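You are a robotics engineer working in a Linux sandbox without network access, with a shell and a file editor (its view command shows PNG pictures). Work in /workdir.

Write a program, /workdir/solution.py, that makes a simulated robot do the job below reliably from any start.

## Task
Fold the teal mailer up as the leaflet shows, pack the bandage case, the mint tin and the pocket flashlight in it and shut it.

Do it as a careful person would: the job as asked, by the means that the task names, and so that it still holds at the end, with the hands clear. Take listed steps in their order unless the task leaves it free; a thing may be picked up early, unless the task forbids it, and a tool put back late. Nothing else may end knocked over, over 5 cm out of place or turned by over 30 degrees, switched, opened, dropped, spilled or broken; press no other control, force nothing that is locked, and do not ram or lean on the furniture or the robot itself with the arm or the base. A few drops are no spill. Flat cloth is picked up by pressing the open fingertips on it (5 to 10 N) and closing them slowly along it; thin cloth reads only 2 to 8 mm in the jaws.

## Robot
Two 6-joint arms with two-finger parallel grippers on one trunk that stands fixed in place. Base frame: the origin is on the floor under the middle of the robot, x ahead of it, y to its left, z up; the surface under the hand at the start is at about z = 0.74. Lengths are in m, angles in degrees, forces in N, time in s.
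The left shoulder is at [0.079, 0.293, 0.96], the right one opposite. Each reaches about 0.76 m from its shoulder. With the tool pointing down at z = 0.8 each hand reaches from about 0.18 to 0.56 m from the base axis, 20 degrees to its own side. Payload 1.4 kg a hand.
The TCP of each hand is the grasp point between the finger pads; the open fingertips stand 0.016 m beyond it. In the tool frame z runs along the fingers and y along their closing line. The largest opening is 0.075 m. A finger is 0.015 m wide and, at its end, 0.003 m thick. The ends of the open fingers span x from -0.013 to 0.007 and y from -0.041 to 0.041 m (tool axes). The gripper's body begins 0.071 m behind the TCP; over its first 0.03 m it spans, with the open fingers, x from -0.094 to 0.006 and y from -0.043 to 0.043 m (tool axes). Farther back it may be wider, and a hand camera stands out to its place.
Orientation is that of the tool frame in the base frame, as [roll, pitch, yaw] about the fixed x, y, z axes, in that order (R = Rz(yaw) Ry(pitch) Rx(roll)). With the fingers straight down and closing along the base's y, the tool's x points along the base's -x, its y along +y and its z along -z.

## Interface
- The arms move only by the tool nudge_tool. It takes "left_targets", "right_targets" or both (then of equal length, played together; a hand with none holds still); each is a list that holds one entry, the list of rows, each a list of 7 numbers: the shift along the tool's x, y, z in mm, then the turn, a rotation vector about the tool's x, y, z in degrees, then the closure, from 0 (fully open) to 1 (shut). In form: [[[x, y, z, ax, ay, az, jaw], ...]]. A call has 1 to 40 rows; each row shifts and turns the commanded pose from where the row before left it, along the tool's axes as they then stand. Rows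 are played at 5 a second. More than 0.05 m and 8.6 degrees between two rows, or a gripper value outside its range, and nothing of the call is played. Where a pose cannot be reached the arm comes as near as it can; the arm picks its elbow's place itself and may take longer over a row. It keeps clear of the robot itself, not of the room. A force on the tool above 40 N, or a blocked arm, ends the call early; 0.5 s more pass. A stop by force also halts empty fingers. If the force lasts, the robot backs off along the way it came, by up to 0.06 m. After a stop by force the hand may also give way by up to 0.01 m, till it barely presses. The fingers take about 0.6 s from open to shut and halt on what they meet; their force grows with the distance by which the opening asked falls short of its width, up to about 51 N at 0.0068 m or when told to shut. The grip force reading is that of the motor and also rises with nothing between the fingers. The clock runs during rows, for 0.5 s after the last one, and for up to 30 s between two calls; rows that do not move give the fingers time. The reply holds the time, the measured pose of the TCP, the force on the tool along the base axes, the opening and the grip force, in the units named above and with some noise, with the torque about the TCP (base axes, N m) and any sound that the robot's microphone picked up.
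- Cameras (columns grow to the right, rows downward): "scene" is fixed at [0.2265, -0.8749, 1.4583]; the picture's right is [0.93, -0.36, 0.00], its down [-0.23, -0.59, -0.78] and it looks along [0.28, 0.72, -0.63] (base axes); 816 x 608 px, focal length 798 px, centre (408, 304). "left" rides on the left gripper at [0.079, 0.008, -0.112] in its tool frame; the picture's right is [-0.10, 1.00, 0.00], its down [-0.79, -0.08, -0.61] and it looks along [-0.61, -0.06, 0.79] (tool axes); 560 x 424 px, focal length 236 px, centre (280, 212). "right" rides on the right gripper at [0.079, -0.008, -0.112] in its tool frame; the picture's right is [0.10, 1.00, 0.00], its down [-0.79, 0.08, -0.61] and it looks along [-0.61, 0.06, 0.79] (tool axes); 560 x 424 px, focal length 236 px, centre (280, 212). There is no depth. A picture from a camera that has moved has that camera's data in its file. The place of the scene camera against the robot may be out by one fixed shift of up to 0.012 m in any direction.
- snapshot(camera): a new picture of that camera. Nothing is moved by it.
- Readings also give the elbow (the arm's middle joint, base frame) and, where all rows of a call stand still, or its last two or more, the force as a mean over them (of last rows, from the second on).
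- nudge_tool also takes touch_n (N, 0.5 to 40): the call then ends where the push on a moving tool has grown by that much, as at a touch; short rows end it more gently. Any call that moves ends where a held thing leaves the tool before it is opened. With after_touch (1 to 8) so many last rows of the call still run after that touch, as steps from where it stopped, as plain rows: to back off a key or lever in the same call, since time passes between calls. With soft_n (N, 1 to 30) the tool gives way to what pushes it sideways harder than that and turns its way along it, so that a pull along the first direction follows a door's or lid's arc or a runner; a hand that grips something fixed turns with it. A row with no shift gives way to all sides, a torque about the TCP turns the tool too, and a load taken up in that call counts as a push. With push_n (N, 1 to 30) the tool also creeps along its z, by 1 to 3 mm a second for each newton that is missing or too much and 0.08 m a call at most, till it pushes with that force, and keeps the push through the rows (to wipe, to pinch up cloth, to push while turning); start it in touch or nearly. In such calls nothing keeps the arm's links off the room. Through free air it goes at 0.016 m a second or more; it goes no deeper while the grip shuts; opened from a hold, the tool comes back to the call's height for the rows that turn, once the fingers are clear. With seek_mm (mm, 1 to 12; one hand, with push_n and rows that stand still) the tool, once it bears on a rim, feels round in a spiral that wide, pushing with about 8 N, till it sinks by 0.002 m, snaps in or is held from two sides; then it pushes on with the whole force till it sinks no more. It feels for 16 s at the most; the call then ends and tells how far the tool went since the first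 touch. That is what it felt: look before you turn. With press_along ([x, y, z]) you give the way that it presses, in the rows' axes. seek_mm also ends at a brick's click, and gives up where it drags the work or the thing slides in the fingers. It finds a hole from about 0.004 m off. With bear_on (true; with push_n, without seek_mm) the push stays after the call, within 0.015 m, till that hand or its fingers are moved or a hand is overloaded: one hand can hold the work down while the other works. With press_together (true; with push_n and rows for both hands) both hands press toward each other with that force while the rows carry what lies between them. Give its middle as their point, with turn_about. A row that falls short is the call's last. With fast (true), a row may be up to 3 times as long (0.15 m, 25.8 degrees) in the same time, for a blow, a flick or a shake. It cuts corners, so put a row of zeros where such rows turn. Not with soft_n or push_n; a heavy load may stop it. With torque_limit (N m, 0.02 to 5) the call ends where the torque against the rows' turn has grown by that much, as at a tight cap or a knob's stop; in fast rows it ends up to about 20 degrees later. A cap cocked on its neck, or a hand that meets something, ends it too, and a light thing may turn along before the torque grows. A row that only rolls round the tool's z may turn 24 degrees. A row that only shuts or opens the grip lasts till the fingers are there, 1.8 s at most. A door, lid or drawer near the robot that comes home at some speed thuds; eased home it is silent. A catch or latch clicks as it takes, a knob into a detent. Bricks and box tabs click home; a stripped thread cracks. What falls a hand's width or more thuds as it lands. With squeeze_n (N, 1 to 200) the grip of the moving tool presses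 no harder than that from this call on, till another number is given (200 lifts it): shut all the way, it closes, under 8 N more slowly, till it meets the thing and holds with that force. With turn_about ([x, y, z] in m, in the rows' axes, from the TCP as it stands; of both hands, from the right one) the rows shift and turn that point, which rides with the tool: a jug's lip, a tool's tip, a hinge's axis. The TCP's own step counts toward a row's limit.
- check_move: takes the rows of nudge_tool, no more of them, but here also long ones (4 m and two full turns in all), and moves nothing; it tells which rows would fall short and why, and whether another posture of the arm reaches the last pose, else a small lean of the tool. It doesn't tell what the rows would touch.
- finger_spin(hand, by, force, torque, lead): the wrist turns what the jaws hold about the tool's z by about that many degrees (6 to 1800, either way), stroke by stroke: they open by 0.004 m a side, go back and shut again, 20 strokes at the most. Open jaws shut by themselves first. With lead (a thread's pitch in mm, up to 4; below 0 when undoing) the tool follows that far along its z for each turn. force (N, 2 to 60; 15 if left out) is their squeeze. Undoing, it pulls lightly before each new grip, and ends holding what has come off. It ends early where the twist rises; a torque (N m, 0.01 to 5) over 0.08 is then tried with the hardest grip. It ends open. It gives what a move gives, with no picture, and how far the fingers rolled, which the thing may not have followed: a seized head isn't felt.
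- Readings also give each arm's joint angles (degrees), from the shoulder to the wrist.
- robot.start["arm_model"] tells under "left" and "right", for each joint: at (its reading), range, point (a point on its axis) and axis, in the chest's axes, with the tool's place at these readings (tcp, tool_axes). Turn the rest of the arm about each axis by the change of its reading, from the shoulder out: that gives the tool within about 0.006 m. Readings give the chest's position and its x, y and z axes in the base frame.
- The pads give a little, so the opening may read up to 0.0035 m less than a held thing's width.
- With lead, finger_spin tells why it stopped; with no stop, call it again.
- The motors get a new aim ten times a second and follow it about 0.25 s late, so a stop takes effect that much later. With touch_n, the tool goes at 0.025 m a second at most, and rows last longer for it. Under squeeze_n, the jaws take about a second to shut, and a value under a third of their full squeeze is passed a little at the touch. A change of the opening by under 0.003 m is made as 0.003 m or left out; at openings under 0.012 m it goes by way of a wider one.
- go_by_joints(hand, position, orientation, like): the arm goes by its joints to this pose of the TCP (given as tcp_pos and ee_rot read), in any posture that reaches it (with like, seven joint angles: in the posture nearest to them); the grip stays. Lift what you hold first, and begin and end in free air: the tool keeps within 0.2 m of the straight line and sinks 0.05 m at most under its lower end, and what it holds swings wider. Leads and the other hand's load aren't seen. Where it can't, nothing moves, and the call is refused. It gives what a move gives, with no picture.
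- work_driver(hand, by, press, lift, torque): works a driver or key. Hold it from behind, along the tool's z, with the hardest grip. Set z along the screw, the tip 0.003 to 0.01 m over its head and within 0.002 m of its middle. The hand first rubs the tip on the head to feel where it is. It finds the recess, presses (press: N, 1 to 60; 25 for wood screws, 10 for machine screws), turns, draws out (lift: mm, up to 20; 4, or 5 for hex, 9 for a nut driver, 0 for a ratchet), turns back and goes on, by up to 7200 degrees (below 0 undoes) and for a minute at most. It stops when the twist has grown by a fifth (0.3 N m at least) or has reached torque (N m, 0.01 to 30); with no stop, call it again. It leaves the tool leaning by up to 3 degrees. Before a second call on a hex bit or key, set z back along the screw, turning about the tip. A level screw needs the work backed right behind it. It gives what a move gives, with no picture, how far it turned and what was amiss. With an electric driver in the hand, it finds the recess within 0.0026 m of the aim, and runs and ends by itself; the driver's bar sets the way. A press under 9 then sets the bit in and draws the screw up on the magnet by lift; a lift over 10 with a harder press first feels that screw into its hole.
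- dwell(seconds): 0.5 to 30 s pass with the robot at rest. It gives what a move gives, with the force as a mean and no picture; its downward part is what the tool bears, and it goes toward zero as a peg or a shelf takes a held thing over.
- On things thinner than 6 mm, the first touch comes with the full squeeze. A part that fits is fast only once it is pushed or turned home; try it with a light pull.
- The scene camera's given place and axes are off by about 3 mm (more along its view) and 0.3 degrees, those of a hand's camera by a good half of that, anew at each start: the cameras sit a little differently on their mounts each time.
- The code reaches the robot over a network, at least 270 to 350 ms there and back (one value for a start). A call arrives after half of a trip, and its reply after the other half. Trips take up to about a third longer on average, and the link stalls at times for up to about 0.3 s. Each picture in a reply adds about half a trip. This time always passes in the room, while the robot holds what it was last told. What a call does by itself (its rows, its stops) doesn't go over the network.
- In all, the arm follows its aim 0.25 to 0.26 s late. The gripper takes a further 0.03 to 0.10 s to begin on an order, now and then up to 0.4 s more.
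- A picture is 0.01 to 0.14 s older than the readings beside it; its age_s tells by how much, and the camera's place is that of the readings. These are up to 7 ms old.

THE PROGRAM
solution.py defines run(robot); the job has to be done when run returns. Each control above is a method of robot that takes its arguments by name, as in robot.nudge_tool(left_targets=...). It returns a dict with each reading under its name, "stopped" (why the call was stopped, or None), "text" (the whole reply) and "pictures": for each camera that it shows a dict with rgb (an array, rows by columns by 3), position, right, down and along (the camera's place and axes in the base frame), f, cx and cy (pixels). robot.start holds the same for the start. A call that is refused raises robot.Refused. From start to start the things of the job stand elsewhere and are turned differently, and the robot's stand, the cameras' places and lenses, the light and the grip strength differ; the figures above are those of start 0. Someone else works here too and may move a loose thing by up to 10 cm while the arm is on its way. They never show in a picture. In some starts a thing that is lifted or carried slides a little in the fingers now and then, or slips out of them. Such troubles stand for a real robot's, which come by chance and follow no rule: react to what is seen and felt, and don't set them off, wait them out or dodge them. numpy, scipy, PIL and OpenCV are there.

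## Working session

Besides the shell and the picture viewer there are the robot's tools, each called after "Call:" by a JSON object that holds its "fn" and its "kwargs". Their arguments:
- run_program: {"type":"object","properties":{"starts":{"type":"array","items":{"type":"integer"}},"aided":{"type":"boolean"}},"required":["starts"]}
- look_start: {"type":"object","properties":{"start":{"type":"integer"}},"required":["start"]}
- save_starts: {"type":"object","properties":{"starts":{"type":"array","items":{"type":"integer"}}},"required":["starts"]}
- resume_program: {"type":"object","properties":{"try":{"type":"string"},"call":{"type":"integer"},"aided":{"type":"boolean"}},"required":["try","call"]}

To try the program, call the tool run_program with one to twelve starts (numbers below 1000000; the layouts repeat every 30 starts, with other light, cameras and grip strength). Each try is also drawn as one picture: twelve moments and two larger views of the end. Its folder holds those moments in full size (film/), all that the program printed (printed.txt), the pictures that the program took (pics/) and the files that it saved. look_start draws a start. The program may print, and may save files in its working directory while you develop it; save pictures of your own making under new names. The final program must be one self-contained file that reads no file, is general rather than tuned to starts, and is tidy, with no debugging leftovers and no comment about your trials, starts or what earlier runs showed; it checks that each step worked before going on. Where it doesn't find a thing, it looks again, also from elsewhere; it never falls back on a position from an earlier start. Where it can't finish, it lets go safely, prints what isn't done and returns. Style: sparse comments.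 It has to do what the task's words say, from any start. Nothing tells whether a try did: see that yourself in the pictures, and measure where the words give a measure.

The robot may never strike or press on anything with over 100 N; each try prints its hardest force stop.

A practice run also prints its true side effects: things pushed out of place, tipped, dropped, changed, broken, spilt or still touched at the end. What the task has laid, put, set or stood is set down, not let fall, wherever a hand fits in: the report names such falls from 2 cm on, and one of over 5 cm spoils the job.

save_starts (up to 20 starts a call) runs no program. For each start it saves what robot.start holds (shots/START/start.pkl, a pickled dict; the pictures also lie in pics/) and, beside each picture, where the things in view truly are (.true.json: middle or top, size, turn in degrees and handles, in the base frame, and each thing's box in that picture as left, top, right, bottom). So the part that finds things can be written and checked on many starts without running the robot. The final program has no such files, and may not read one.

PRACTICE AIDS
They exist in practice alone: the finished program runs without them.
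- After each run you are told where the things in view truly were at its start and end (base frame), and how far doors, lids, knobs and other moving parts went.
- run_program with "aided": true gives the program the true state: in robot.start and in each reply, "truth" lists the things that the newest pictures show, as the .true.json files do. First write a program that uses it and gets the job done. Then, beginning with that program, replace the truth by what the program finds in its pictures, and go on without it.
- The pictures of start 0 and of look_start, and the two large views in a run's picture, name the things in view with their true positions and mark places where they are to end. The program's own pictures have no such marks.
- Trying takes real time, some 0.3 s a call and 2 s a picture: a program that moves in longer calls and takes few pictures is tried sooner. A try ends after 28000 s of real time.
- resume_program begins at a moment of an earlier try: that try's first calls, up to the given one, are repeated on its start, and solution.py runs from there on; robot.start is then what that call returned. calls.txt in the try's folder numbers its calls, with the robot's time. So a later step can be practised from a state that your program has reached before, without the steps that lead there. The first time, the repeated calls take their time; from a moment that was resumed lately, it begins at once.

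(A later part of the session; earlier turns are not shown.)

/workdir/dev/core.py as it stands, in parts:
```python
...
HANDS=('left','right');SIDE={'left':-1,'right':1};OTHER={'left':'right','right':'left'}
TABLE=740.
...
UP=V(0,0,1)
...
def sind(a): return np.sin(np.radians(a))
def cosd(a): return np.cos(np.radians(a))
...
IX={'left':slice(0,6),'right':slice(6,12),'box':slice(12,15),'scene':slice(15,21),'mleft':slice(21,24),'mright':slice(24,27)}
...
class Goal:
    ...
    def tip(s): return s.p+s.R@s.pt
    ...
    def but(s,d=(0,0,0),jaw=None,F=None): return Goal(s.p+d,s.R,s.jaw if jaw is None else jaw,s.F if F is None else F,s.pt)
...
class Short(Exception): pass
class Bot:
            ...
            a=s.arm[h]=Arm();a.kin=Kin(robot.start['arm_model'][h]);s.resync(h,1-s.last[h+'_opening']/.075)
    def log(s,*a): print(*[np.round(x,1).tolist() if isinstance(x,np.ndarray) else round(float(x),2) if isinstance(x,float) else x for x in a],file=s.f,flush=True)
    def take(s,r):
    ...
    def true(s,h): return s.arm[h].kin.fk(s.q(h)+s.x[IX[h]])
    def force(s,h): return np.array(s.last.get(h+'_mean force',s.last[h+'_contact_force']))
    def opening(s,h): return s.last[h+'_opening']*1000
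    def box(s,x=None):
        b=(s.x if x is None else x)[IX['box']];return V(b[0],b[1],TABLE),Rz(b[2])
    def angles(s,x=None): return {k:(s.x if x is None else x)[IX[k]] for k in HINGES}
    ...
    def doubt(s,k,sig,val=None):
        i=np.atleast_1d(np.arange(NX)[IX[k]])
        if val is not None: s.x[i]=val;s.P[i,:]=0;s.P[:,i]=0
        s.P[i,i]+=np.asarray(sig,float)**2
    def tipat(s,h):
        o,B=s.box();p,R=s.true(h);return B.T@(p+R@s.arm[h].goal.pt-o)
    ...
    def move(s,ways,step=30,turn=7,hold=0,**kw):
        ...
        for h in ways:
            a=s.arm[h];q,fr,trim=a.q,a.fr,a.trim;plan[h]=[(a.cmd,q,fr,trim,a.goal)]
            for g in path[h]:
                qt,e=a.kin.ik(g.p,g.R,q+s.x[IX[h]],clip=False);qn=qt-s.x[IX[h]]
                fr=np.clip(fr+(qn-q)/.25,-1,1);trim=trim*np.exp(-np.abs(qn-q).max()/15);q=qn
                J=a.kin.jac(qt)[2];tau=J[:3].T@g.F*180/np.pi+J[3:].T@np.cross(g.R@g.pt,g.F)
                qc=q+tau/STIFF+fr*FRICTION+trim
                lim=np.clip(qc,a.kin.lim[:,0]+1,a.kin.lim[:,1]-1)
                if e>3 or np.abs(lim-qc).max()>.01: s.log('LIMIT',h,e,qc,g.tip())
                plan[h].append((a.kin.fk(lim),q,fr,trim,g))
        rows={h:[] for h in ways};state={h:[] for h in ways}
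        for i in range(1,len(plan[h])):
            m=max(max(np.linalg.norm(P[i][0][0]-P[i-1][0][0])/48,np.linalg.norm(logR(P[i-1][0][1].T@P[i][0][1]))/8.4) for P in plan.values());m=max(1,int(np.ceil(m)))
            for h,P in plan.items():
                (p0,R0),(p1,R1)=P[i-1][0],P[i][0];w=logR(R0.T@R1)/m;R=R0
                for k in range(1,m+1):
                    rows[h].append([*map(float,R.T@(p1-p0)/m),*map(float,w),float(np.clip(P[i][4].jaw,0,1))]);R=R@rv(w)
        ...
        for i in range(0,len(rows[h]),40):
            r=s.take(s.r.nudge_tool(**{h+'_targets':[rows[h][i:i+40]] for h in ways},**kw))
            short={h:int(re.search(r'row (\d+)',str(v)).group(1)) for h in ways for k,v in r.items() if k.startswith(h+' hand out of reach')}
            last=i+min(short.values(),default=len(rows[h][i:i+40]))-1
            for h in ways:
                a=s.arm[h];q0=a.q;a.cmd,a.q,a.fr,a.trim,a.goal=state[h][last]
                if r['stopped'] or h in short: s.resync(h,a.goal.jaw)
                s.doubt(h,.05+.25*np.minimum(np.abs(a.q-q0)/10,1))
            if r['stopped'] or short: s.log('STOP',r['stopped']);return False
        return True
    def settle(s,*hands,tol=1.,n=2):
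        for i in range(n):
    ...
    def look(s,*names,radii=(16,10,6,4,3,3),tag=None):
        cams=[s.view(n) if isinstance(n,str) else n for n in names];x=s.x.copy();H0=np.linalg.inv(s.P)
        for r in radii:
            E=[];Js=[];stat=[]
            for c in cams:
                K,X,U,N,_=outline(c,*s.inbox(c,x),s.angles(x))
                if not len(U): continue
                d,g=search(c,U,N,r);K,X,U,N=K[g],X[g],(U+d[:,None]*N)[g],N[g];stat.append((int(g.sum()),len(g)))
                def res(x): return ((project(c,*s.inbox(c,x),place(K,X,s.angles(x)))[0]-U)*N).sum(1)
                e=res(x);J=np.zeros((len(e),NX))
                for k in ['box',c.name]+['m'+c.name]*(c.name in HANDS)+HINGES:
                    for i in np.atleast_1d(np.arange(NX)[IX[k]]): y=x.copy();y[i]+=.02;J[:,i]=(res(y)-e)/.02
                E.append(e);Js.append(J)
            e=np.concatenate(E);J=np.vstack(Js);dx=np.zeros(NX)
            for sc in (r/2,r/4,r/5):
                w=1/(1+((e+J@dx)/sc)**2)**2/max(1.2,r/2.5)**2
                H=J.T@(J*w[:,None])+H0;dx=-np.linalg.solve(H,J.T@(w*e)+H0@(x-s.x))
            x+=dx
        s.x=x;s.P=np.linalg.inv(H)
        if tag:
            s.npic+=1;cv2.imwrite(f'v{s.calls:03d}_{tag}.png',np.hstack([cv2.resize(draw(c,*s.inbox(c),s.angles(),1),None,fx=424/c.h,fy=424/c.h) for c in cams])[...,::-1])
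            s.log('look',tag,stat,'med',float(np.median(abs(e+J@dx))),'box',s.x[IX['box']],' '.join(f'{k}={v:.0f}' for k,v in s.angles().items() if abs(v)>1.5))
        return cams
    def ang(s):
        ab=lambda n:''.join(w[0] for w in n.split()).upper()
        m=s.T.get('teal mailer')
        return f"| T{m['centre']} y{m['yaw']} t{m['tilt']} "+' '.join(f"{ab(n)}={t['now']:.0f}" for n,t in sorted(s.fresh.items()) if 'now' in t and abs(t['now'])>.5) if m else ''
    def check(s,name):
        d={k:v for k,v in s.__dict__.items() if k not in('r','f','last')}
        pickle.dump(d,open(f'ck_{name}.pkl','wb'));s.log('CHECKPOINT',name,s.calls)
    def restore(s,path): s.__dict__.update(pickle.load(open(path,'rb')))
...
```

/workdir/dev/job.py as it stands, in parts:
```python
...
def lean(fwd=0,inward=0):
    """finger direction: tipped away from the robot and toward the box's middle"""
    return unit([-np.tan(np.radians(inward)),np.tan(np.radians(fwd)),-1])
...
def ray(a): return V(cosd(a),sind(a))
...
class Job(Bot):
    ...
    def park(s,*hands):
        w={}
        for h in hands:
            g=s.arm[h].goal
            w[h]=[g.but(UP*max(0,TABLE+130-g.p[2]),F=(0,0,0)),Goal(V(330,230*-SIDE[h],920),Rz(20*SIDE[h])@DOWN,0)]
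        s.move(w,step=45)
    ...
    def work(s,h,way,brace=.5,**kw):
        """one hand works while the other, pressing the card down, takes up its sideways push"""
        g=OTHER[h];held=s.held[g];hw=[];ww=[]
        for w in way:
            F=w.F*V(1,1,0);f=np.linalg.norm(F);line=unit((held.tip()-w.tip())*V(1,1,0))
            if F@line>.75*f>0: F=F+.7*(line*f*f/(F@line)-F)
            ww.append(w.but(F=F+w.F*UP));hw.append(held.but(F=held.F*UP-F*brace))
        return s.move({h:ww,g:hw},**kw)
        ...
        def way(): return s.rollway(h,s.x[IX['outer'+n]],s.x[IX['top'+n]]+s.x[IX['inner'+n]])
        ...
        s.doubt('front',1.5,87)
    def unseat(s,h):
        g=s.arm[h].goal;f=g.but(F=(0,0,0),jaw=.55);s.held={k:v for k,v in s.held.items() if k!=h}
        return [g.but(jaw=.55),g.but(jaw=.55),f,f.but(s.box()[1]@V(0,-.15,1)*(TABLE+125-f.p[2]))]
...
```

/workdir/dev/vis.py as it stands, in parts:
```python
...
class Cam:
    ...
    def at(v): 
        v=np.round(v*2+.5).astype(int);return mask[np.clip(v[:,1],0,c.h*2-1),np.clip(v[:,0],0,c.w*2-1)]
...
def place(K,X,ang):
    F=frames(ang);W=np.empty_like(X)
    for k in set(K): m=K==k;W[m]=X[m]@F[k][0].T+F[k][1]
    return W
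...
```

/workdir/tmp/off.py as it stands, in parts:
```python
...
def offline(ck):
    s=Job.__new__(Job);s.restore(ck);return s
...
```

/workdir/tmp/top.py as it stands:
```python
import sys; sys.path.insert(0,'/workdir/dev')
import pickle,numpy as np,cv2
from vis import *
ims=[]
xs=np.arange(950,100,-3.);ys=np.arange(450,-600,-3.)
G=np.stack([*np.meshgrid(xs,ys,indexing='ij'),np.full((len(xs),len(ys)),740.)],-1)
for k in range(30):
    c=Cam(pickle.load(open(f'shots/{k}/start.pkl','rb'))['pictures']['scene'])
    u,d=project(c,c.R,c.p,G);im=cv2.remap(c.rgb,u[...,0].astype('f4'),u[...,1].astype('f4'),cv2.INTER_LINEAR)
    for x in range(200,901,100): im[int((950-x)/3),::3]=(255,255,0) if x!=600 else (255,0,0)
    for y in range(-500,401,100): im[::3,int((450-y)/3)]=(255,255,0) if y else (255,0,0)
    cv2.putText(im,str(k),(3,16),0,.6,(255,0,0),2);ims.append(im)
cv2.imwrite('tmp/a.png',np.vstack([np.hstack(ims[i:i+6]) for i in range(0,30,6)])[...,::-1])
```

View /workdir/tmp/a.png

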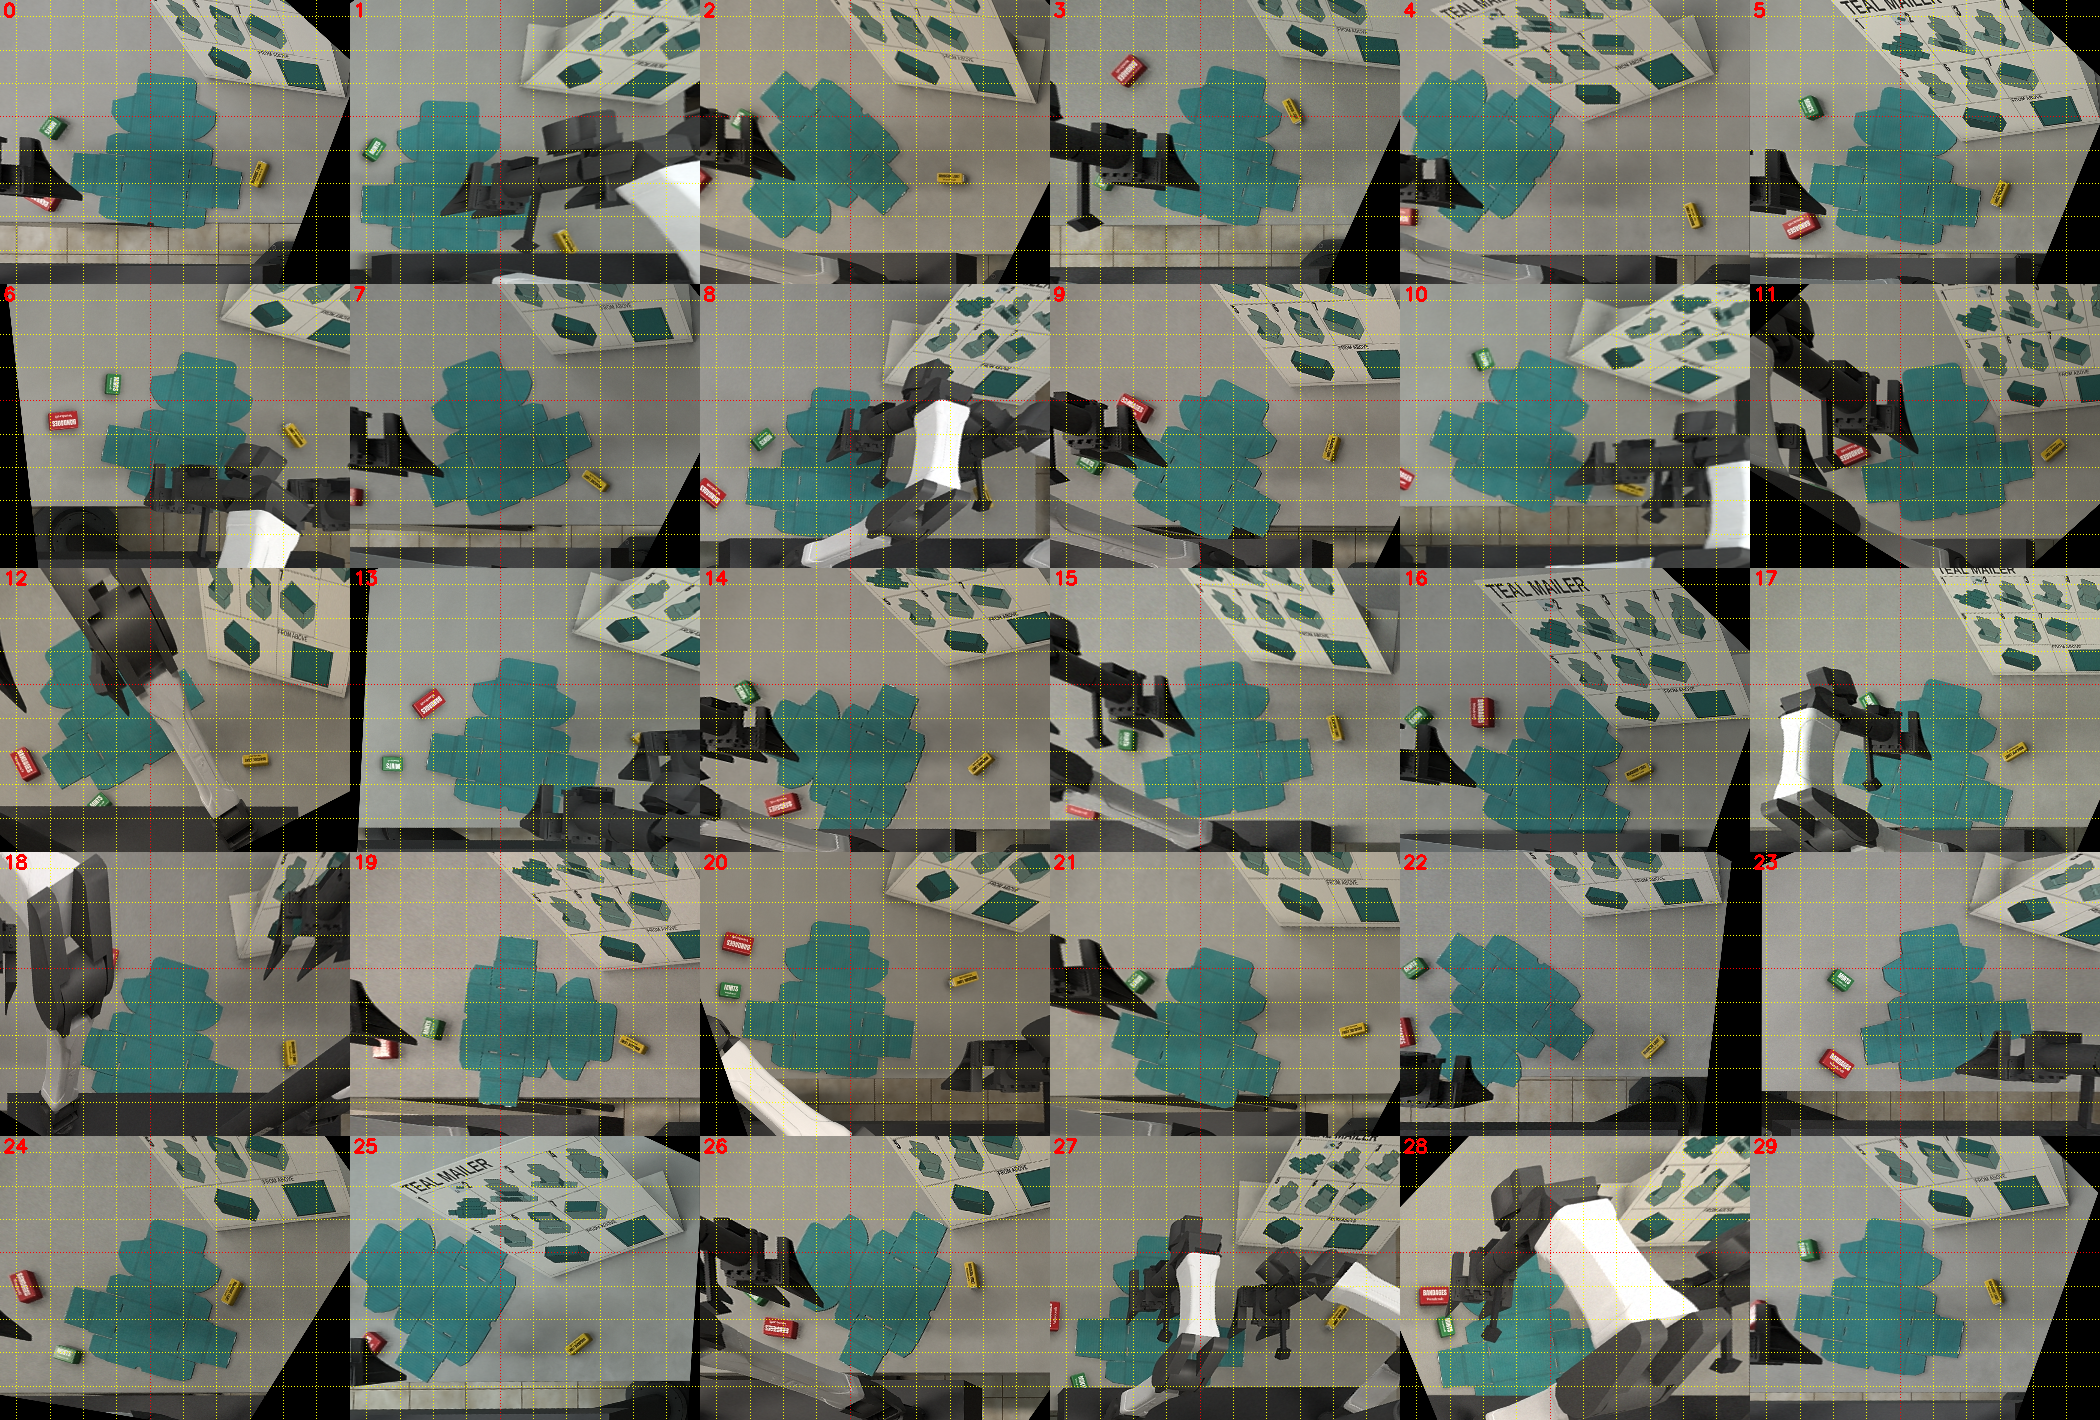

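```bash
cd /workdir
cat tmp/off.py; cat > tmp/t3.py <<'E'
from geo import *
s=offline('/workdir/runs/048_start30/ck_closed.pkl')
np.set_printoptions(precision=0,suppress=True)
def q(h,g):
    a=s.arm[h];q0=V(0,50,70,20,60 if h=='right' else 120,0);qq,e=a.kin.ik(g.p,g.R,a.kin.at*V(1,1,1,1,1,0),clip=False,n=100);return qq,round(e)
for box in((420,0,-90),(360,30,-90),(360,30,-100)):
  s.x[IX['box']]=box;print(box)
  for dip in(25,40):
    for az in(0,15):
        al=V(-cosd(dip)*cosd(az),cosd(dip)*sind(az),-sind(dip))
        print(dip,az,*[q('right',s.at('right',p,al,(0,0,-1))) for p in((160,85,150),(140,70,125),(51,58,125))])
  for phi in(30,45,60): print('lid',phi,*[q('right',s.at('right',p,lean(phi),(-1,0,0))) for p in((40,60,275),(40,-40,220),(40,-100,60))])
print(s.arm['right'].kin.lim,s.arm['left'].kin.lim)
E
python3 tmp/t3.py
```

```text
import sys,pickle; sys.path.insert(0,'/workdir/dev')
from job import *
def offline(ck):
    s=Job.__new__(Job);s.restore(ck);return s
if __name__=='__main__':
  s=offline('runs/022_start30/ck_bears.pkl')
  for x,y,f,pl,inw,br,fwd in [(55,25,22,70,30,7,5),(0,20,22,50,46,0,5),(0,20,22,50,46,7,5),(20,5,22,80,32,7,5),(45,35,15,20,25,0,5),(0,20,18,50,40,7,5),(0,20,18,50,40,7,-10),(0,20,18,50,40,7,20)]:
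    g=s.hold('left',x,y,f,plate=pl,inward=inw,fwd=fwd)[-1];g=g.but(F=g.F+V(-br,0,0))
    p,R=s.command('left',g);p0,R0=s.command('left',g.but(F=(0,0,0)))
    k=s.arm['left'].kin;q=k.ik(p,R)[0];q0=k.ik(p0,R0)[0]
    print((x,y,f,pl,inw,br,fwd),(p-p0).round(),np.linalg.norm(p-p0).round(),np.linalg.norm(logR(R0.T@R)).round(),(q-q0).round(1),q0.round())
(420, 0, -90)
25 0 (array([-6., 55., 75., 62., 26., 77.]), 0) (array([-3., 53., 85., 49., 25., 83.]), 0) (array([  9.,  47.,  99.,  16.,  26., 110.]), 0)
25 15 (array([ -5.,  39., 107.,  15.,  27., 112.]), 0) (array([ -3.,  40., 114.,   2.,  28., 117.]), 0) (array([ 11.,  39., 121., -23.,  35., 139.]), 0)
40 0 (array([-4., 48., 77., 60., 40., 84.]), 0) (array([-1., 46., 86., 49., 40., 88.]), 0) (array([ 11.,  42.,  94.,  31.,  41., 107.]), 0)
40 15 (array([ -3.,  35., 101.,  31.,  41., 108.]), 0) (array([ -0.,  34., 108.,  20.,  42., 112.]), 0) (array([ 13.,  32., 114.,   5.,  47., 130.]), 0)
lid 30 (array([ 43.,  36.,  52.,  69., 110., -51.]), 0) (array([ 53.,  19.,  90.,  52., 114., -41.]), 0) (array([ 61.,  27., 118.,  19., 116., -33.]), 0)
lid 45 (array([ 46.,  24.,  79.,  42., 121., -54.]), 0) (array([ 58.,  13., 105.,  34., 127., -42.]), 0) (array([ 67.,  28., 126.,   4., 130., -31.]), 0)
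lid 60 (array([ 49.,  18.,  99.,  15., 131., -60.]), 0) (array([ 62.,  11., 119.,  11., 140., -47.]), 0) (array([ 71.,  34., 132., -15., 145., -34.]), 0)
(360, 30, -90)
25 0 (array([ -2.,  41., 101.,  42.,  25.,  85.]), 0) (array([  1.,  41., 109.,  28.,  25.,  92.]), 0) (array([ 15.,  38., 119.,  -6.,  29., 122.]), 0)
25 15 (array([ -1.,  29., 127.,  -2.,  28., 120.]), 0) (array([  2.,  32., 133., -17.,  30., 126.]), 0) (array([ 18.,  34., 136., -39.,  41., 147.]), 0)
40 0 (array([  0.,  34., 101.,  45.,  40.,  91.]), 0) (array([  3.,  34., 108.,  34.,  40.,  95.]), 0) (array([ 17.,  32., 113.,  16.,  43., 116.]), 0)
40 15 (array([  1.,  23., 120.,  18.,  43., 114.]), 0) (array([  5.,  24., 127.,   7.,  44., 119.]), 0) (array([ 20.,  24., 129.,  -8.,  51., 138.]), 0)
lid 30 (array([ 51.,  32.,  59.,  69., 113., -43.]), 0) (array([ 63.,  19.,  90.,  57., 116., -30.]), 0) (array([ 72.,  28., 115.,  26., 118., -21.]), 0)
lid 45 (array([ 55.,  22.,  81.,  47., 126., -44.]), 0) (array([ 69.,  15., 102.,  43., 131., -29.]), 0) (array([ 78.,  31., 120.,  17., 134., -17.]), 0)
lid 60 (array([ 59.,  16.,  99.,  22., 138., -50.]), 0) (array([ 73.,  14., 113.,  26., 146., -31.]), 0) (array([ 83.,  37., 122.,   8., 149., -14.]), 0)
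(360, 30, -100)
25 0 (array([ -4.,  28., 125.,  14.,  26., 104.]), 0) (array([ -0.,  31., 131.,  -2.,  27., 112.]), 0) (array([ 16.,  33., 134., -30.,  35., 139.]), 0)
25 15 (array([ -2.,  21., 145., -26.,  34., 135.]), 0) (array([  3.,  27., 149., -42.,  37., 141.]), 0) (array([ 21.,  32., 146., -55.,  51., 158.]), 0)
40 0 (array([ -1.,  22., 121.,  27.,  41., 103.]), 0) (array([  3.,  23., 127.,  15.,  42., 109.]), 0) (array([ 18.,  25., 127.,  -1.,  47., 130.]), 0)
40 15 (array([  1.,  12., 137.,   3.,  47., 127.]), 0) (array([  6.,  15., 143.,  -9.,  49., 133.]), 0) (array([ 23.,  19., 139., -20.,  59., 150.]), 0)
lid 30 (array([ 51.,  35.,  53.,  76., 116., -32.]), 0) (array([ 64.,  25.,  80.,  66., 119., -18.]), 0) (array([ 73.,  35., 104.,  37., 120.,  -8.]), 0)
lid 45 (array([ 56.,  26.,  74.,  58., 130., -32.]), 0) (array([ 70.,  23.,  89.,  57., 134., -14.]), 0) (array([ 79.,  39., 105.,  35., 135.,  -2.]), 0)
lid 60 (array([ 60.,  22.,  90.,  37., 144., -36.]), 0) (array([ 74.,  24.,  97.,  48., 149., -12.]), 0) (array([ 83.,  46., 103.,  36., 150.,   6.]), 0)
[[-148.  173.]
 [ -88.  118.]
 [   2.  175.]
 [ -88.   88.]
 [   2.  178.]
 [-118.  118.]] [[-148.  173.]
 [ -88.  118.]
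 [   2.  175.]
 [ -88.   88.]
 [   2.  178.]
 [-118.  118.]]
```

```bash
cd /workdir; python3 - <<'E'
t=open('dev/job.py').read()
i=t.index("    def unseat(s,h):")
t=t[:i]+'''    def unseat(s,h,deep=True):
        g=s.arm[h].goal;f=g.but(F=(0,0,0),jaw=.55);s.held={k:v for k,v in s.held.items() if k!=h}
        return ([g.but(jaw=.55)]*2 if deep else [g.but(F=(0,0,0))]*2)+[f,f,f.but(s.box()[1]@V(0,-.15,1)*(TABLE+125-f.p[2]))]
    def wallgrip(s,h,jaw=1,up=0,F=(0,0,0)): return s.at(h,V(100,-27,56+up),lean(42),(0,1,0),jaw,F=F)
    def take_wall(s,h):
        s.move({h:[s.wallgrip(h,.5,110),s.wallgrip(h,.5,60)]},step=45);s.look('scene',h,tag='wall')
        s.move({h:[s.wallgrip(h,.5,35),s.wallgrip(h,.5)]});s.settle(h,tol=2.5)
        s.move({h:[s.wallgrip(h)]},hold=2,squeeze_n=40);s.log('  wall',s.tipat(h),s.opening(h),s.force(h),s.ang())
    def bear(s,h):
        s.held={**s.held,h:s.wallgrip(h,F=-10*UP)};s.move({h:[s.held[h]]})
    def carry(s,h,target):
        b=s.x[IX['box']].copy();d=V(*target)-b;w=[];pull=s.box()[1].T@V(*d[:2],0);pull*=2/(np.linalg.norm(pull)+5)
        for u in np.linspace(0,1,5): s.x[IX['box']]=b+d*u;w.append(s.wallgrip(h,F=pull*(u<1)))
        s.move({h:w},step=20,turn=4,hold=1);s.doubt('box',(6,6,3));s.look('scene',h,radii=(24,16,10,6,4,3,3),tag='carry');s.log(s.ang())
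    def follow(s,h,way,n=2,gain=.15,most=4,tol=7,**kw):
        """along a way on which the card resists, making up for the lag as it shows"""
        extra=np.zeros(3)
        for i in range(0,len(way),n):
            part=way[i:i+n]
            for again in range(3):
                part=[g.but(F=g.F+extra) for g in part]
                s.work(h,part,hold=1,**kw) if OTHER[h] in s.held else s.move({h:part},hold=1,**kw)
                g=way[min(i+n,len(way))-1];p,R=s.true(h);e=g.tip()-p-R@g.pt
                s.log('  follow',s.tipat(h),s.box()[1].T@e,s.opening(h),s.ang())
                extra=extra*.8+gain*e;extra*=min(1,most/(np.linalg.norm(extra)+1e-9));part=[g]
                if np.linalg.norm(e)<tol: break
    def wingway(s,h,dip=20):
        lid=s.x[IX['lid']]+s.x[IX['back']]-90;Y=61.5-53*sind(lid)
        def W(x,y,gap,F=(0,0),z=125): return s.at(h,(x,y,z),(-cosd(dip),0,-sind(dip)),(0,0,1),1-gap/75,(0,-1,0),(F[0],F[1],0))
        def A(b,r=45):
            e,n=ray(-b),ray(90-b);load=min(1,b/15);p=V(92.2,Y-9*load*max(0,cosd(b)))+r*e+n*(1.3+3*max(0,cosd(b)))
            return W(*p,np.interp(b,(0,60,110),(12,55,55)) if b<110 else Y+np.interp(b,(110,140),(8,1.3))-p[1],-n*3*V(1,b<100)*load)
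        go=[W(180,Y+22,12,z=180),W(155,Y+22,12),W(137,Y+16,12)]+[A(b) for b in range(0,166,15)]
        return go,W(48,Y-3.7,0),[A(150),A(135),W(72,Y-45,56),W(150,Y-45,56),W(175,Y-45,56,z=190)]
    def wing(s,h):
        n='wing'+h[0].upper();go,flat,back=s.wingway(h)
        s.move({h:[s.arm[h].goal.but(UP*30),go[0]]},step=45);s.look('scene',h,tag=n)
        go,flat,back=s.wingway(h)
        s.move({h:go[1:4]});s.follow(h,go[4:12],step=15)
        s.work(h,go[12:]+[flat],hold=3,step=15,squeeze_n=30);s.log('  flat',s.tipat(h),s.opening(h),s.ang())
        s.work(h,back);s.log('  free',s.ang());s.doubt(n,4,92);s.doubt('lid',4)
    def lidpoint(s,l,t=0,r=0,off=0,a=119.4):
        def d(a): return V(-sind(a),cosd(a))
        return V(61.5,72.3)+a*d(l)+r*d(l+t)+(T/2+off)*d(l+t-90)
    def pusher(s,h,p,tilt,gap,F=(0,0),finger=-1): return s.at(h,(42,*p),lean(tilt),(-1,0,0),1-gap/75,(0,finger,0),(0,*F))
    def lower(s,h):
        def d(a): return V(-sind(a),cosd(a))
        def E(l,f=1,up=0): return s.pusher(h,s.lidpoint(l,4*f,64)+18*V(sind(tilt(l)),-cosd(tilt(l)))*(l<tilt(l))+(s.lidpoint(l,4,46)-s.lidpoint(l,4,64))*(l>=tilt(l))+up*ray(tilt(l)),tilt(l),60,f*(1.6*d(l+90)-3*cosd(l)*d(l)),1)
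        def tilt(l): return np.interp(l,(0,45,85),(42,42,30))
        l0=s.x[IX['lid']]+s.x[IX['back']]-90
        s.move({h:[s.arm[h].goal.but(UP*60),E(l0,0,22).but(UP*40)]},step=45);s.look('scene',h,tag='lower');l0=s.x[IX['lid']]+s.x[IX['back']]-90
        s.move({h:[E(l0,0,22),E(l0,0,8)]});s.follow(h,[E(l,min(1,(l-l0+3)/10)) for l in np.linspace(l0,84,12)],n=2,tol=15,gain=.05,step=20)
        s.doubt('lid',4,84);s.doubt('tuck',4,4)
'''
open('dev/job.py','w').write(t)
E
cat > solution.py <<'E'
import sys; sys.path.insert(0,'/workdir/dev')
from job import *
def run(robot):
    s=Job(robot);s.restore('/workdir/runs/048_start30/ck_closed.pkl');s.doubt('back',1,89.5);s.doubt('front',1,89.5);s.doubt('box',(4,4,2))
    s.take_wall('left');s.carry('left',(365,0,-90));s.bear('left');s.wing('right');s.move({'left':s.unseat('left',False)});s.park(*HANDS);s.check('wingR')
    s.take_wall('right');s.bear('right');s.wing('left');s.carry('right',(430,0,-90));s.move({'right':s.unseat('right',False)});s.park(*HANDS);s.look('scene',*HANDS,tag='end');s.log(s.ang());s.check('wings')
    s.lower('right');s.check('low')
E
```

```text
(no output)
```

Call:
{"fn": "resume_program", "kwargs": {"try": "048_start30", "call": 156, "aided": true}}

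```text
start 30: the program ran to its end; ended at 437 s after 73 calls; force stops 0; side effects: welcome box on the floor; picture: runs/051_start30/film.png
truly, at the start (base frame, m): teal mailer middle [0.404, -0.029, 0.741], turned -96.0 degrees; bandage case middle [0.353, 0.296, 0.748], turned 60.0 degrees; teal mailer inside top [0.408, -0.029, 0.743], turned -96.0 degrees; mint tin middle [0.558, 0.266, 0.748], turned 144.0 degrees; pocket flashlight middle [0.424, -0.342, 0.748], turned -22.0 degrees; teal mailer left front ear middle [0.323, 0.108, 0.741], turned to -0.0 degrees (shut 90.0, open 0.0); teal mailer right front ear middle [0.295, -0.145, 0.741], turned to -0.0 degrees (shut 90.0, open 0.0); teal mailer front wall middle [0.308, -0.018, 0.741], turned to 0.0 degrees (shut 90.0, open 0.0); teal mailer right outer wall middle [0.389, -0.167, 0.741], turned to 0.0 degrees (shut 90.0, open 0.0); teal mailer left outer wall middle [0.42, 0.109, 0.741], turned to 0.0 degrees (shut 90.0, open 0.0); teal mailer left wall top middle [0.424, 0.148, 0.741], turned to 0.0 degrees (shut 90.0, open 0.0); teal mailer right wall top middle [0.385, -0.206, 0.741], turned to 0.0 degrees (shut 90.0, open 0.0); teal mailer left inner wall middle [0.428, 0.186, 0.741], turned to 0.0 degrees (shut 90.0, open 0.0); teal mailer right inner wall middle [0.38, -0.244, 0.741], turned to 0.0 degrees (shut 90.0, open 0.0); teal mailer right back ear middle [0.485, -0.166, 0.741], turned to 0.0 degrees (shut 90.0, open 0.0); teal mailer back wall middle [0.501, -0.04, 0.741], turned to -0.0 degrees (shut 90.0, open 0.0)
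truly, at the end (base frame, m): teal mailer middle [0.494, 0.052, 0.063], turned -139.0 degrees; bandage case middle [0.353, 0.296, 0.748], turned 60.0 degrees; mint tin middle [0.558, 0.266, 0.748], turned 144.0 degrees; pocket flashlight middle [0.424, -0.342, 0.748], turned -22.0 degrees
truly, parts that move: teal mailer left front ear turns from 90 (shut) to 0 (open) degrees: -0 at the start, -0 to 90 on the way, 89.5 at the end; teal mailer right front ear turns from 90 (shut) to 0 (open) degrees: -0 at the start, -0 to 89.6 on the way, 89.6 at the end; teal mailer front wall turns from 90 (shut) to 0 (open) degrees: 0 at the start, 0 to 89.5 on the way, 89.5 at the end; teal mailer right outer wall turns from 90 (shut) to 0 (open) degrees: 0 at the start, 0 to 89.7 on the way, 89.7 at the end; teal mailer left outer wall turns from 90 (shut) to 0 (open) degrees: 0 at the start, 0 to 90.3 on the way, 89.6 at the end; teal mailer left wall top turns from 90 (shut) to 0 (open) degrees: 0 at the start, 0 to 91 on the way, 89.2 at the end; teal mailer right wall top turns from 90 (shut) to 0 (open) degrees: 0 at the start, 0 to 80.6 on the way, 80.5 at the end; teal mailer left inner wall turns from 90 (shut) to 0 (open) degrees: 0 at the start, 0 to 90.3 on the way, 90.3 at the end
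```

```bash
cd /workdir; tmp/lg 's/ [LR](IW|OW|WT|BE|FE)=[0-9]+//g;s/ (outer|top|inner|fear|bear)[LR]=[0-9]+//g;s/ FW=[0-9]+//' | awk '!/^LIMIT/||c++<4'
```

```text
look wall [(258, 308), (114, 180)] med 0.38 box [425.0, -13.1, -93.9] front=89 back=89
  wall [-101.3, -28.2, 52.4] 8.9 [1.2, -0.8, -0.4] | T[0.415, -0.01] y-94.0 BW=89 LLW=-1
EXTRA left hand out of reach, approached as far as the arm can row 5 (row 5: the arm would meet the robot's body; short by 0.003 m and 1.0 degrees)
STOP None
look carry [(201, 300), (95, 158)] med 0.3 box [369.6, -4.1, -90.8] front=89 back=89
| T[0.359, -0.001] y-91.0 BW=89 LLW=-1
EXTRA left hand out of reach, approached as far as the arm can row 1 (row 1: the arm would meet the robot's body; short by 0.016 m and 3.0 degrees)
STOP None
look wingR [(197, 298), (189, 235)] med 0.34 box [369.3, -4.5, -90.9] front=90 back=89
EXTRA left hand out of reach, approached as far as the arm can row 1 (row 1: the arm would meet the robot's body; short by 0.011 m and 2.0 degrees)
STOP None
  follow [137.9, 56.9, 124.1] [-4.7, -12.9, 0.8] 15.9 | T[0.359, 0.0] y-91.0 LLW=-1 RLW=7
EXTRA left hand out of reach, approached as far as the arm can row 1 (row 1: the arm would meet the robot's body; short by 0.007 m and 2.0 degrees)
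STOP None
  follow [137.0, 48.3, 124.2] [-3.8, -7.4, 0.7] 21.6 | T[0.358, -0.001] y-91.0 LLW=-1 RLW=12
EXTRA left hand out of reach, approached as far as the arm can row 1 (row 1: the arm would meet the robot's body; short by 0.006 m and 1.0 degrees)
STOP None
  follow [134.3, 38.1, 124.1] [-1.2, 0.9, 0.7] 25.4 | T[0.358, -0.001, 0.743] y-91.0 LLW=-1 RLW=21
EXTRA left hand out of reach, approached as far as the arm can row 1 (row 1: the arm would meet the robot's body; short by 0.009 m and 2.0 degrees)
STOP None
  follow [130.3, 30.8, 124.1] [-13.1, 0.7, 0.4] 31.3 | T[0.357, 0.0, 0.743] y-91.0 LLW=-1 RLW=28
EXTRA left hand out of reach, approached as far as the arm can row 1 (row 1: the arm would meet the robot's body; short by 0.009 m and 2.0 degrees)
STOP None
  follow [123.6, 22.9, 124.1] [-6.5, 4.7, 0.6] 39.2 | T[0.357, 0.0, 0.743] y-92.0 LLW=-1 RLW=40
EXTRA left hand out of reach, approached as far as the arm can row 1 (row 1: the arm would meet the robot's body; short by 0.009 m and 2.0 degrees)
STOP None
  follow [118.2, 19.4, 127.8] [-1.2, 5.6, -2.9] 44.0 | T[0.357, 0.0, 0.743] y-92.0 LLW=-1 RLW=48
EXTRA left hand out of reach, approached as far as the arm can row 1 (row 1: the arm would meet the robot's body; short by 0.01 m and 2.0 degrees)
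STOP None
  follow [111.5, 18.2, 128.7] [-18.1, 2.2, -3.8] 48.1 | T[0.357, 0.001, 0.743] y-92.0 LLW=-1 RLW=56
EXTRA left hand out of reach, approached as far as the arm can row 1 (row 1: the arm would meet the robot's body; short by 0.01 m and 2.0 degrees)
STOP None
  follow [103.2, 15.0, 129.1] [-9.7, 4.2, -4.1] 51.0 | T[0.357, 0.002, 0.743] y-92.0 LLW=-1 RLW=67
EXTRA left hand out of reach, approached as far as the arm can row 1 (row 1: the arm would meet the robot's body; short by 0.011 m and 3.0 degrees)
STOP None
  follow [96.1, 11.0, 130.1] [-2.7, 7.4, -5.2] 51.0 | T[0.358, 0.003, 0.743] y-91.0 t1 LLW=-1 RLW=77
EXTRA left hand out of reach, approached as far as the arm can row 1 (row 1: the arm would meet the robot's body; short by 0.011 m and 3.0 degrees)
STOP None
  follow [87.8, 7.6, 128.7] [-16.8, 10.9, -3.5] 54.0 | T[0.358, 0.004] y-91.0 t1 L=2 RLW=87
EXTRA left hand out of reach, approached as far as the arm can row 1 (row 1: the arm would meet the robot's body; short by 0.011 m and 3.0 degrees)
STOP None
  follow [79.1, 9.1, 128.7] [-8.2, 10.7, -3.6] 50.2 | T[0.359, 0.004] y-91.0 t1 L=1 RLW=97
EXTRA left hand out of reach, approached as far as the arm can row 1 (row 1: the arm would meet the robot's body; short by 0.011 m and 3.0 degrees)
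STOP None
  follow [74.2, 10.5, 128.5] [-3.3, 10.2, -3.5] 50.0 | T[0.359, 0.004] y-91.0 t1 L=1 RLW=102
EXTRA left hand out of reach, approached as far as the arm can row 1 (row 1: the arm would meet the robot's body; short by 0.013 m and 3.0 degrees)
STOP None
  flat [69.9, 16.4, 127.9] 44.3 | T[0.359, 0.005] y-90.0 L=2 RLW=108
EXTRA left hand out of reach, approached as far as the arm can row 1 (row 1: the arm would meet the robot's body; short by 0.012 m and 3.0 degrees)
STOP None
  free | T[0.36, 0.006] y-90.0 L=1 RLW=114
EXTRA left hand out of reach, approached as far as the arm can row 6 (row 6: the arm would meet the robot's body; short by 0.035 m and 1.0 degrees)
STOP None
CHECKPOINT wingR 187
look wall [(24, 293), (0, 161)] med 0.72 box [369.3, -4.5, -90.9] front=90 back=89 wingR=92
EXTRA right hand out of reach, approached as far as the arm can row 2 (row 2: the arm would meet the robot's body; short by 0.017 m and 0.0 degrees)
STOP None
EXTRA right hand out of reach, approached as far as the arm can row 1 (row 1: the arm would meet the robot's body; short by 0.021 m and 1.0 degrees)
STOP None
  wall [103.7, -29.4, 88.3] 18.6 [-0.7, 0.4, 0.8] | T[0.334, 0.042] y-93.0 LLW=-1 L=1 RLW=62
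EXTRA right hand out of reach, approached as far as the arm can row 1 (row 1: the arm would meet the robot's body; short by 0.03 m and 4.0 degrees)
STOP None
look wingL [(16, 293), (7, 253)] med 1.35 box [369.3, -4.5, -90.9] front=90 back=89 wingR=92
EXTRA right hand out of reach, approached as far as the arm can row 1 (row 1: the arm would meet the robot's body; short by 0.028 m and 3.0 degrees)
STOP None
  follow [-131.5, 54.5, 122.3] [-1.5, -9.4, 2.4] 15.9 | T[0.33, 0.041] y-90.0 LLW=1 L=1 RLW=62
EXTRA right hand out of reach, approached as far as the arm can row 1 (row 1: the arm would meet the robot's body; short by 0.026 m and 3.0 degrees)
STOP None
  follow [-129.0, 42.4, 123.0] [-4.0, -0.3, 1.6] 21.9 | T[0.326, 0.041] y-88.0 LLW=1 L=1 RLW=62
EXTRA right hand out of reach, approached as far as the arm can row 1 (row 1: the arm would meet the robot's body; short by 0.027 m and 3.0 degrees)
STOP None
  follow [-124.5, 30.1, 124.9] [7.6, 3.8, -0.8] 28.9 | T[0.321, 0.04] y-85.0 BW=91 LLW=2 L=1 RLW=62
EXTRA right hand out of reach, approached as far as the arm can row 1 (row 1: the arm would meet the robot's body; short by 0.026 m and 3.0 degrees)
STOP None
  follow [-117.4, 23.1, 127.5] [0.5, 6.5, -3.0] 37.8 | T[0.318, 0.04] y-83.0 BW=91 LLW=2 L=1 RLW=62
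EXTRA right hand out of reach, approached as far as the arm can row 1 (row 1: the arm would meet the robot's body; short by 0.027 m and 4.0 degrees)
STOP None
  follow [-114.5, 20.1, 127.3] [-2.5, 6.6, -2.6] 44.0 | T[0.316, 0.04] y-82.0 BW=91 LLW=2 L=1 RLW=62
EXTRA right hand out of reach, approached as far as the arm can row 1 (row 1: the arm would meet the robot's body; short by 0.03 m and 4.0 degrees)
STOP None
  follow [-107.0, 17.0, 128.1] [13.7, 4.9, -3.2] 47.0 | T[0.314, 0.039] y-81.0 BW=91 LLW=2 L=1 RLW=62
EXTRA right hand out of reach, approached as far as the arm can row 1 (row 1: the arm would meet the robot's body; short by 0.026 m and 3.0 degrees)
STOP None
  follow [-96.8, 14.0, 128.6] [3.3, 6.6, -3.7] 50.0 | T[0.312, 0.036] y-80.0 BW=91 LLW=2 L=1 RLW=62
EXTRA right hand out of reach, approached as far as the arm can row 1 (row 1: the arm would meet the robot's body; short by 0.026 m and 3.0 degrees)
STOP None
  follow [-90.2, 10.6, 129.1] [-3.3, 9.2, -4.1] 50.0 | T[0.31, 0.03] y-80.0 BW=91 LLW=2 L=1 RLW=62
EXTRA right hand out of reach, approached as far as the arm can row 1 (row 1: the arm would meet the robot's body; short by 0.03 m and 4.0 degrees)
STOP None
  follow [-84.2, 16.3, 127.6] [13.2, 3.4, -2.7] 52.9 | T[0.309, 0.029] y-80.0 BW=91 LLW=2 L=2 RLW=62
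EXTRA right hand out of reach, approached as far as the arm can row 1 (row 1: the arm would meet the robot's body; short by 0.028 m and 4.0 degrees)
STOP None
  follow [-75.1, 21.9, 128.6] [4.2, -0.9, -3.7] 50.0 | T[0.309, 0.029] y-80.0 BW=91 LLW=2 L=2 RLW=62
EXTRA right hand out of reach, approached as far as the arm can row 1 (row 1: the arm would meet the robot's body; short by 0.027 m and 4.0 degrees)
STOP None
  flat [-67.3, 20.9, 128.7] 44.8 | T[0.309, 0.029] y-80.0 BW=91 LLW=2 L=2 RLW=62
EXTRA right hand out of reach, approached as far as the arm can row 1 (row 1: the arm would meet the robot's body; short by 0.028 m and 4.0 degrees)
STOP None
  free | T[0.309, 0.029] y-80.0 BW=91 LLW=2 L=2 RLW=62
EXTRA right hand out of reach, approached as far as the arm can row 1 (row 1: the arm would meet the robot's body; short by 0.017 m and 1.0 degrees)
STOP None
look carry [(5, 294), (2, 249)] med 1.2 box [432.1, 0.4, -89.3] front=90 back=89 wingR=92 wingL=92
| T[0.309, 0.029] y-80.0 BW=91 LLW=2 L=2 RLW=62
look end [(2, 301), (9, 235), (0, 246)] med 0.32 box [431.6, 0.5, -89.1] front=90 back=89 wingR=92 wingL=92
| T[0.295, 0.034] y-67.0 BW=91 LLW=1 L=2 RLW=62
CHECKPOINT wings 217
look lower [(5, 301), (0, 182)] med 1.18 box [431.6, 0.5, -89.1] front=90 back=89 wingR=92 wingL=92
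  follow [43.8, 39.4, 214.3] [-1.8, 12.3, 26.7] 59.4 | T[0.295, 0.034, 0.744] y-68.0 t10 LLW=1 L=2 RLW=62
  follow [44.5, 40.5, 216.9] [-2.5, 11.2, 24.1] 59.4 | T[0.295, 0.034, 0.744] y-68.0 t9 LLW=1 L=2 RLW=62
  follow [43.5, 43.8, 223.8] [-1.5, 7.9, 17.1] 59.4 | T[0.295, 0.034, 0.744] y-68.0 t8 LLW=1 L=2 RLW=62
  follow [41.5, 2.6, 221.7] [0.5, 0.9, 6.7] 59.4 | T[0.286, 0.033, 0.743] y-70.0 t17 BW=91 LLW=1 L=2 RLW=62
EXTRA heard thud, thud
  follow [41.7, -38.9, 198.8] [0.3, -0.7, 4.4] 59.4 | T[0.429, 0.03, 0.092] y-130.0 t94 
  follow [42.5, -68.9, 169.2] [-0.5, -2.4, 1.7] 59.4 | T[0.494, 0.052, 0.063] y-139.0 t90 
  follow [42.3, -91.7, 130.4] [-0.3, -1.2, 1.0] 59.4 | T[0.494, 0.052, 0.063] y-139.0 t90 
  follow [43.9, -103.8, 82.2] [-1.9, 0.7, 5.4] 59.4 | T[0.494, 0.052, 0.063] y-139.0 t90 
CHECKPOINT low 229
```

```bash
cd /workdir; python3 - <<'E'
t=open('dev/core.py').read()
t=t.replace("if r['stopped'] or short: s.log('STOP',r['stopped']);return False","if r['stopped'] or short:\n                if 'touch_n' in kw and not short: return False\n                s.log('STOP',s.ang());raise Short(r['stopped'] or 'out of reach')")
t=t.replace("if e>3 or np.abs(lim-qc).max()>.01: s.log('LIMIT',h,e,qc,g.tip())","if (e>3 or np.abs(lim-qc).max()>.01) and s.__dict__.get('warned')!=s.calls: s.warned=s.calls;s.log('LIMIT',h,e,qc,g.tip())")
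t=t.replace("""return f"| T{m['centre']} y{m['yaw']} t{m['tilt']} "+' '.join(f"{ab(n)}={t['now']:.0f}" for n,t in sorted(s.fresh.items()) if 'now' in t and abs(t['now'])>.5) if m else ''""",
"""if not m: return ''
        old=s.__dict__.setdefault('told',{});new={ab(n):t['now'] for n,t in sorted(s.fresh.items()) if 'now' in t and abs(t['now']-old.get(ab(n),0))>1.5};old.update(new)
        return f"| T{m['centre'][0]*1000:.0f},{m['centre'][1]*1000:.0f},{m['yaw']:.0f}"+(f" t{m['tilt']}" if m['tilt'] else '')+''.join(f" {k}={v:.0f}" for k,v in new.items())""")
t=t.replace("""' '.join(f'{k}={v:.0f}' for k,v in s.angles().items() if abs(v)>1.5))""","""' '.join(f'{k}={v:.0f}' for k,v in s.angles().items() if abs(v-s.__dict__.setdefault('said',{}).get(k,0))>2 and not s.said.update({k:v})))""")
t=t.replace("print(*[np.round(x,1).tolist() if isinstance(x,np.ndarray)","print(*['('+','.join(f'{v:.0f}' for v in x.ravel())+')' if isinstance(x,np.ndarray)")
open('dev/core.py','w').write(t)
E
cat > tmp/lg <<'E'
#!/bin/bash
d=$(ls -d /workdir/runs/${2:-}*|tail -1); cat $d/log.txt | cut -c1-260 | sed -E '/settle/d' | sed -E "$1"
E
cat > solution.py <<'E'
import sys; sys.path.insert(0,'/workdir/dev')
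from job import *
def run(robot):
    s=Job(robot);s.restore('/workdir/runs/048_start30/ck_closed.pkl');s.doubt('back',1,89.5);s.doubt('front',1,89.5);s.doubt('box',(4,4,2))
    s.take_wall('right');s.carry('right',(430,0,-88));s.bear('right');s.wing('left');s.move({'right':s.unseat('right',False)});s.park(*HANDS);s.check('wingL')
    s.take_wall('left');s.carry('left',(415,10,-108));s.bear('left');s.wing('right');s.park('right');s.carry('left',(430,0,-90));s.move({'left':s.unseat('left',False)});s.park(*HANDS);s.look('scene',*HANDS,tag='end');s.log(s.ang());s.check('wings')
    s.lower('right');s.check('low')
E
```

```text
(no output)
```

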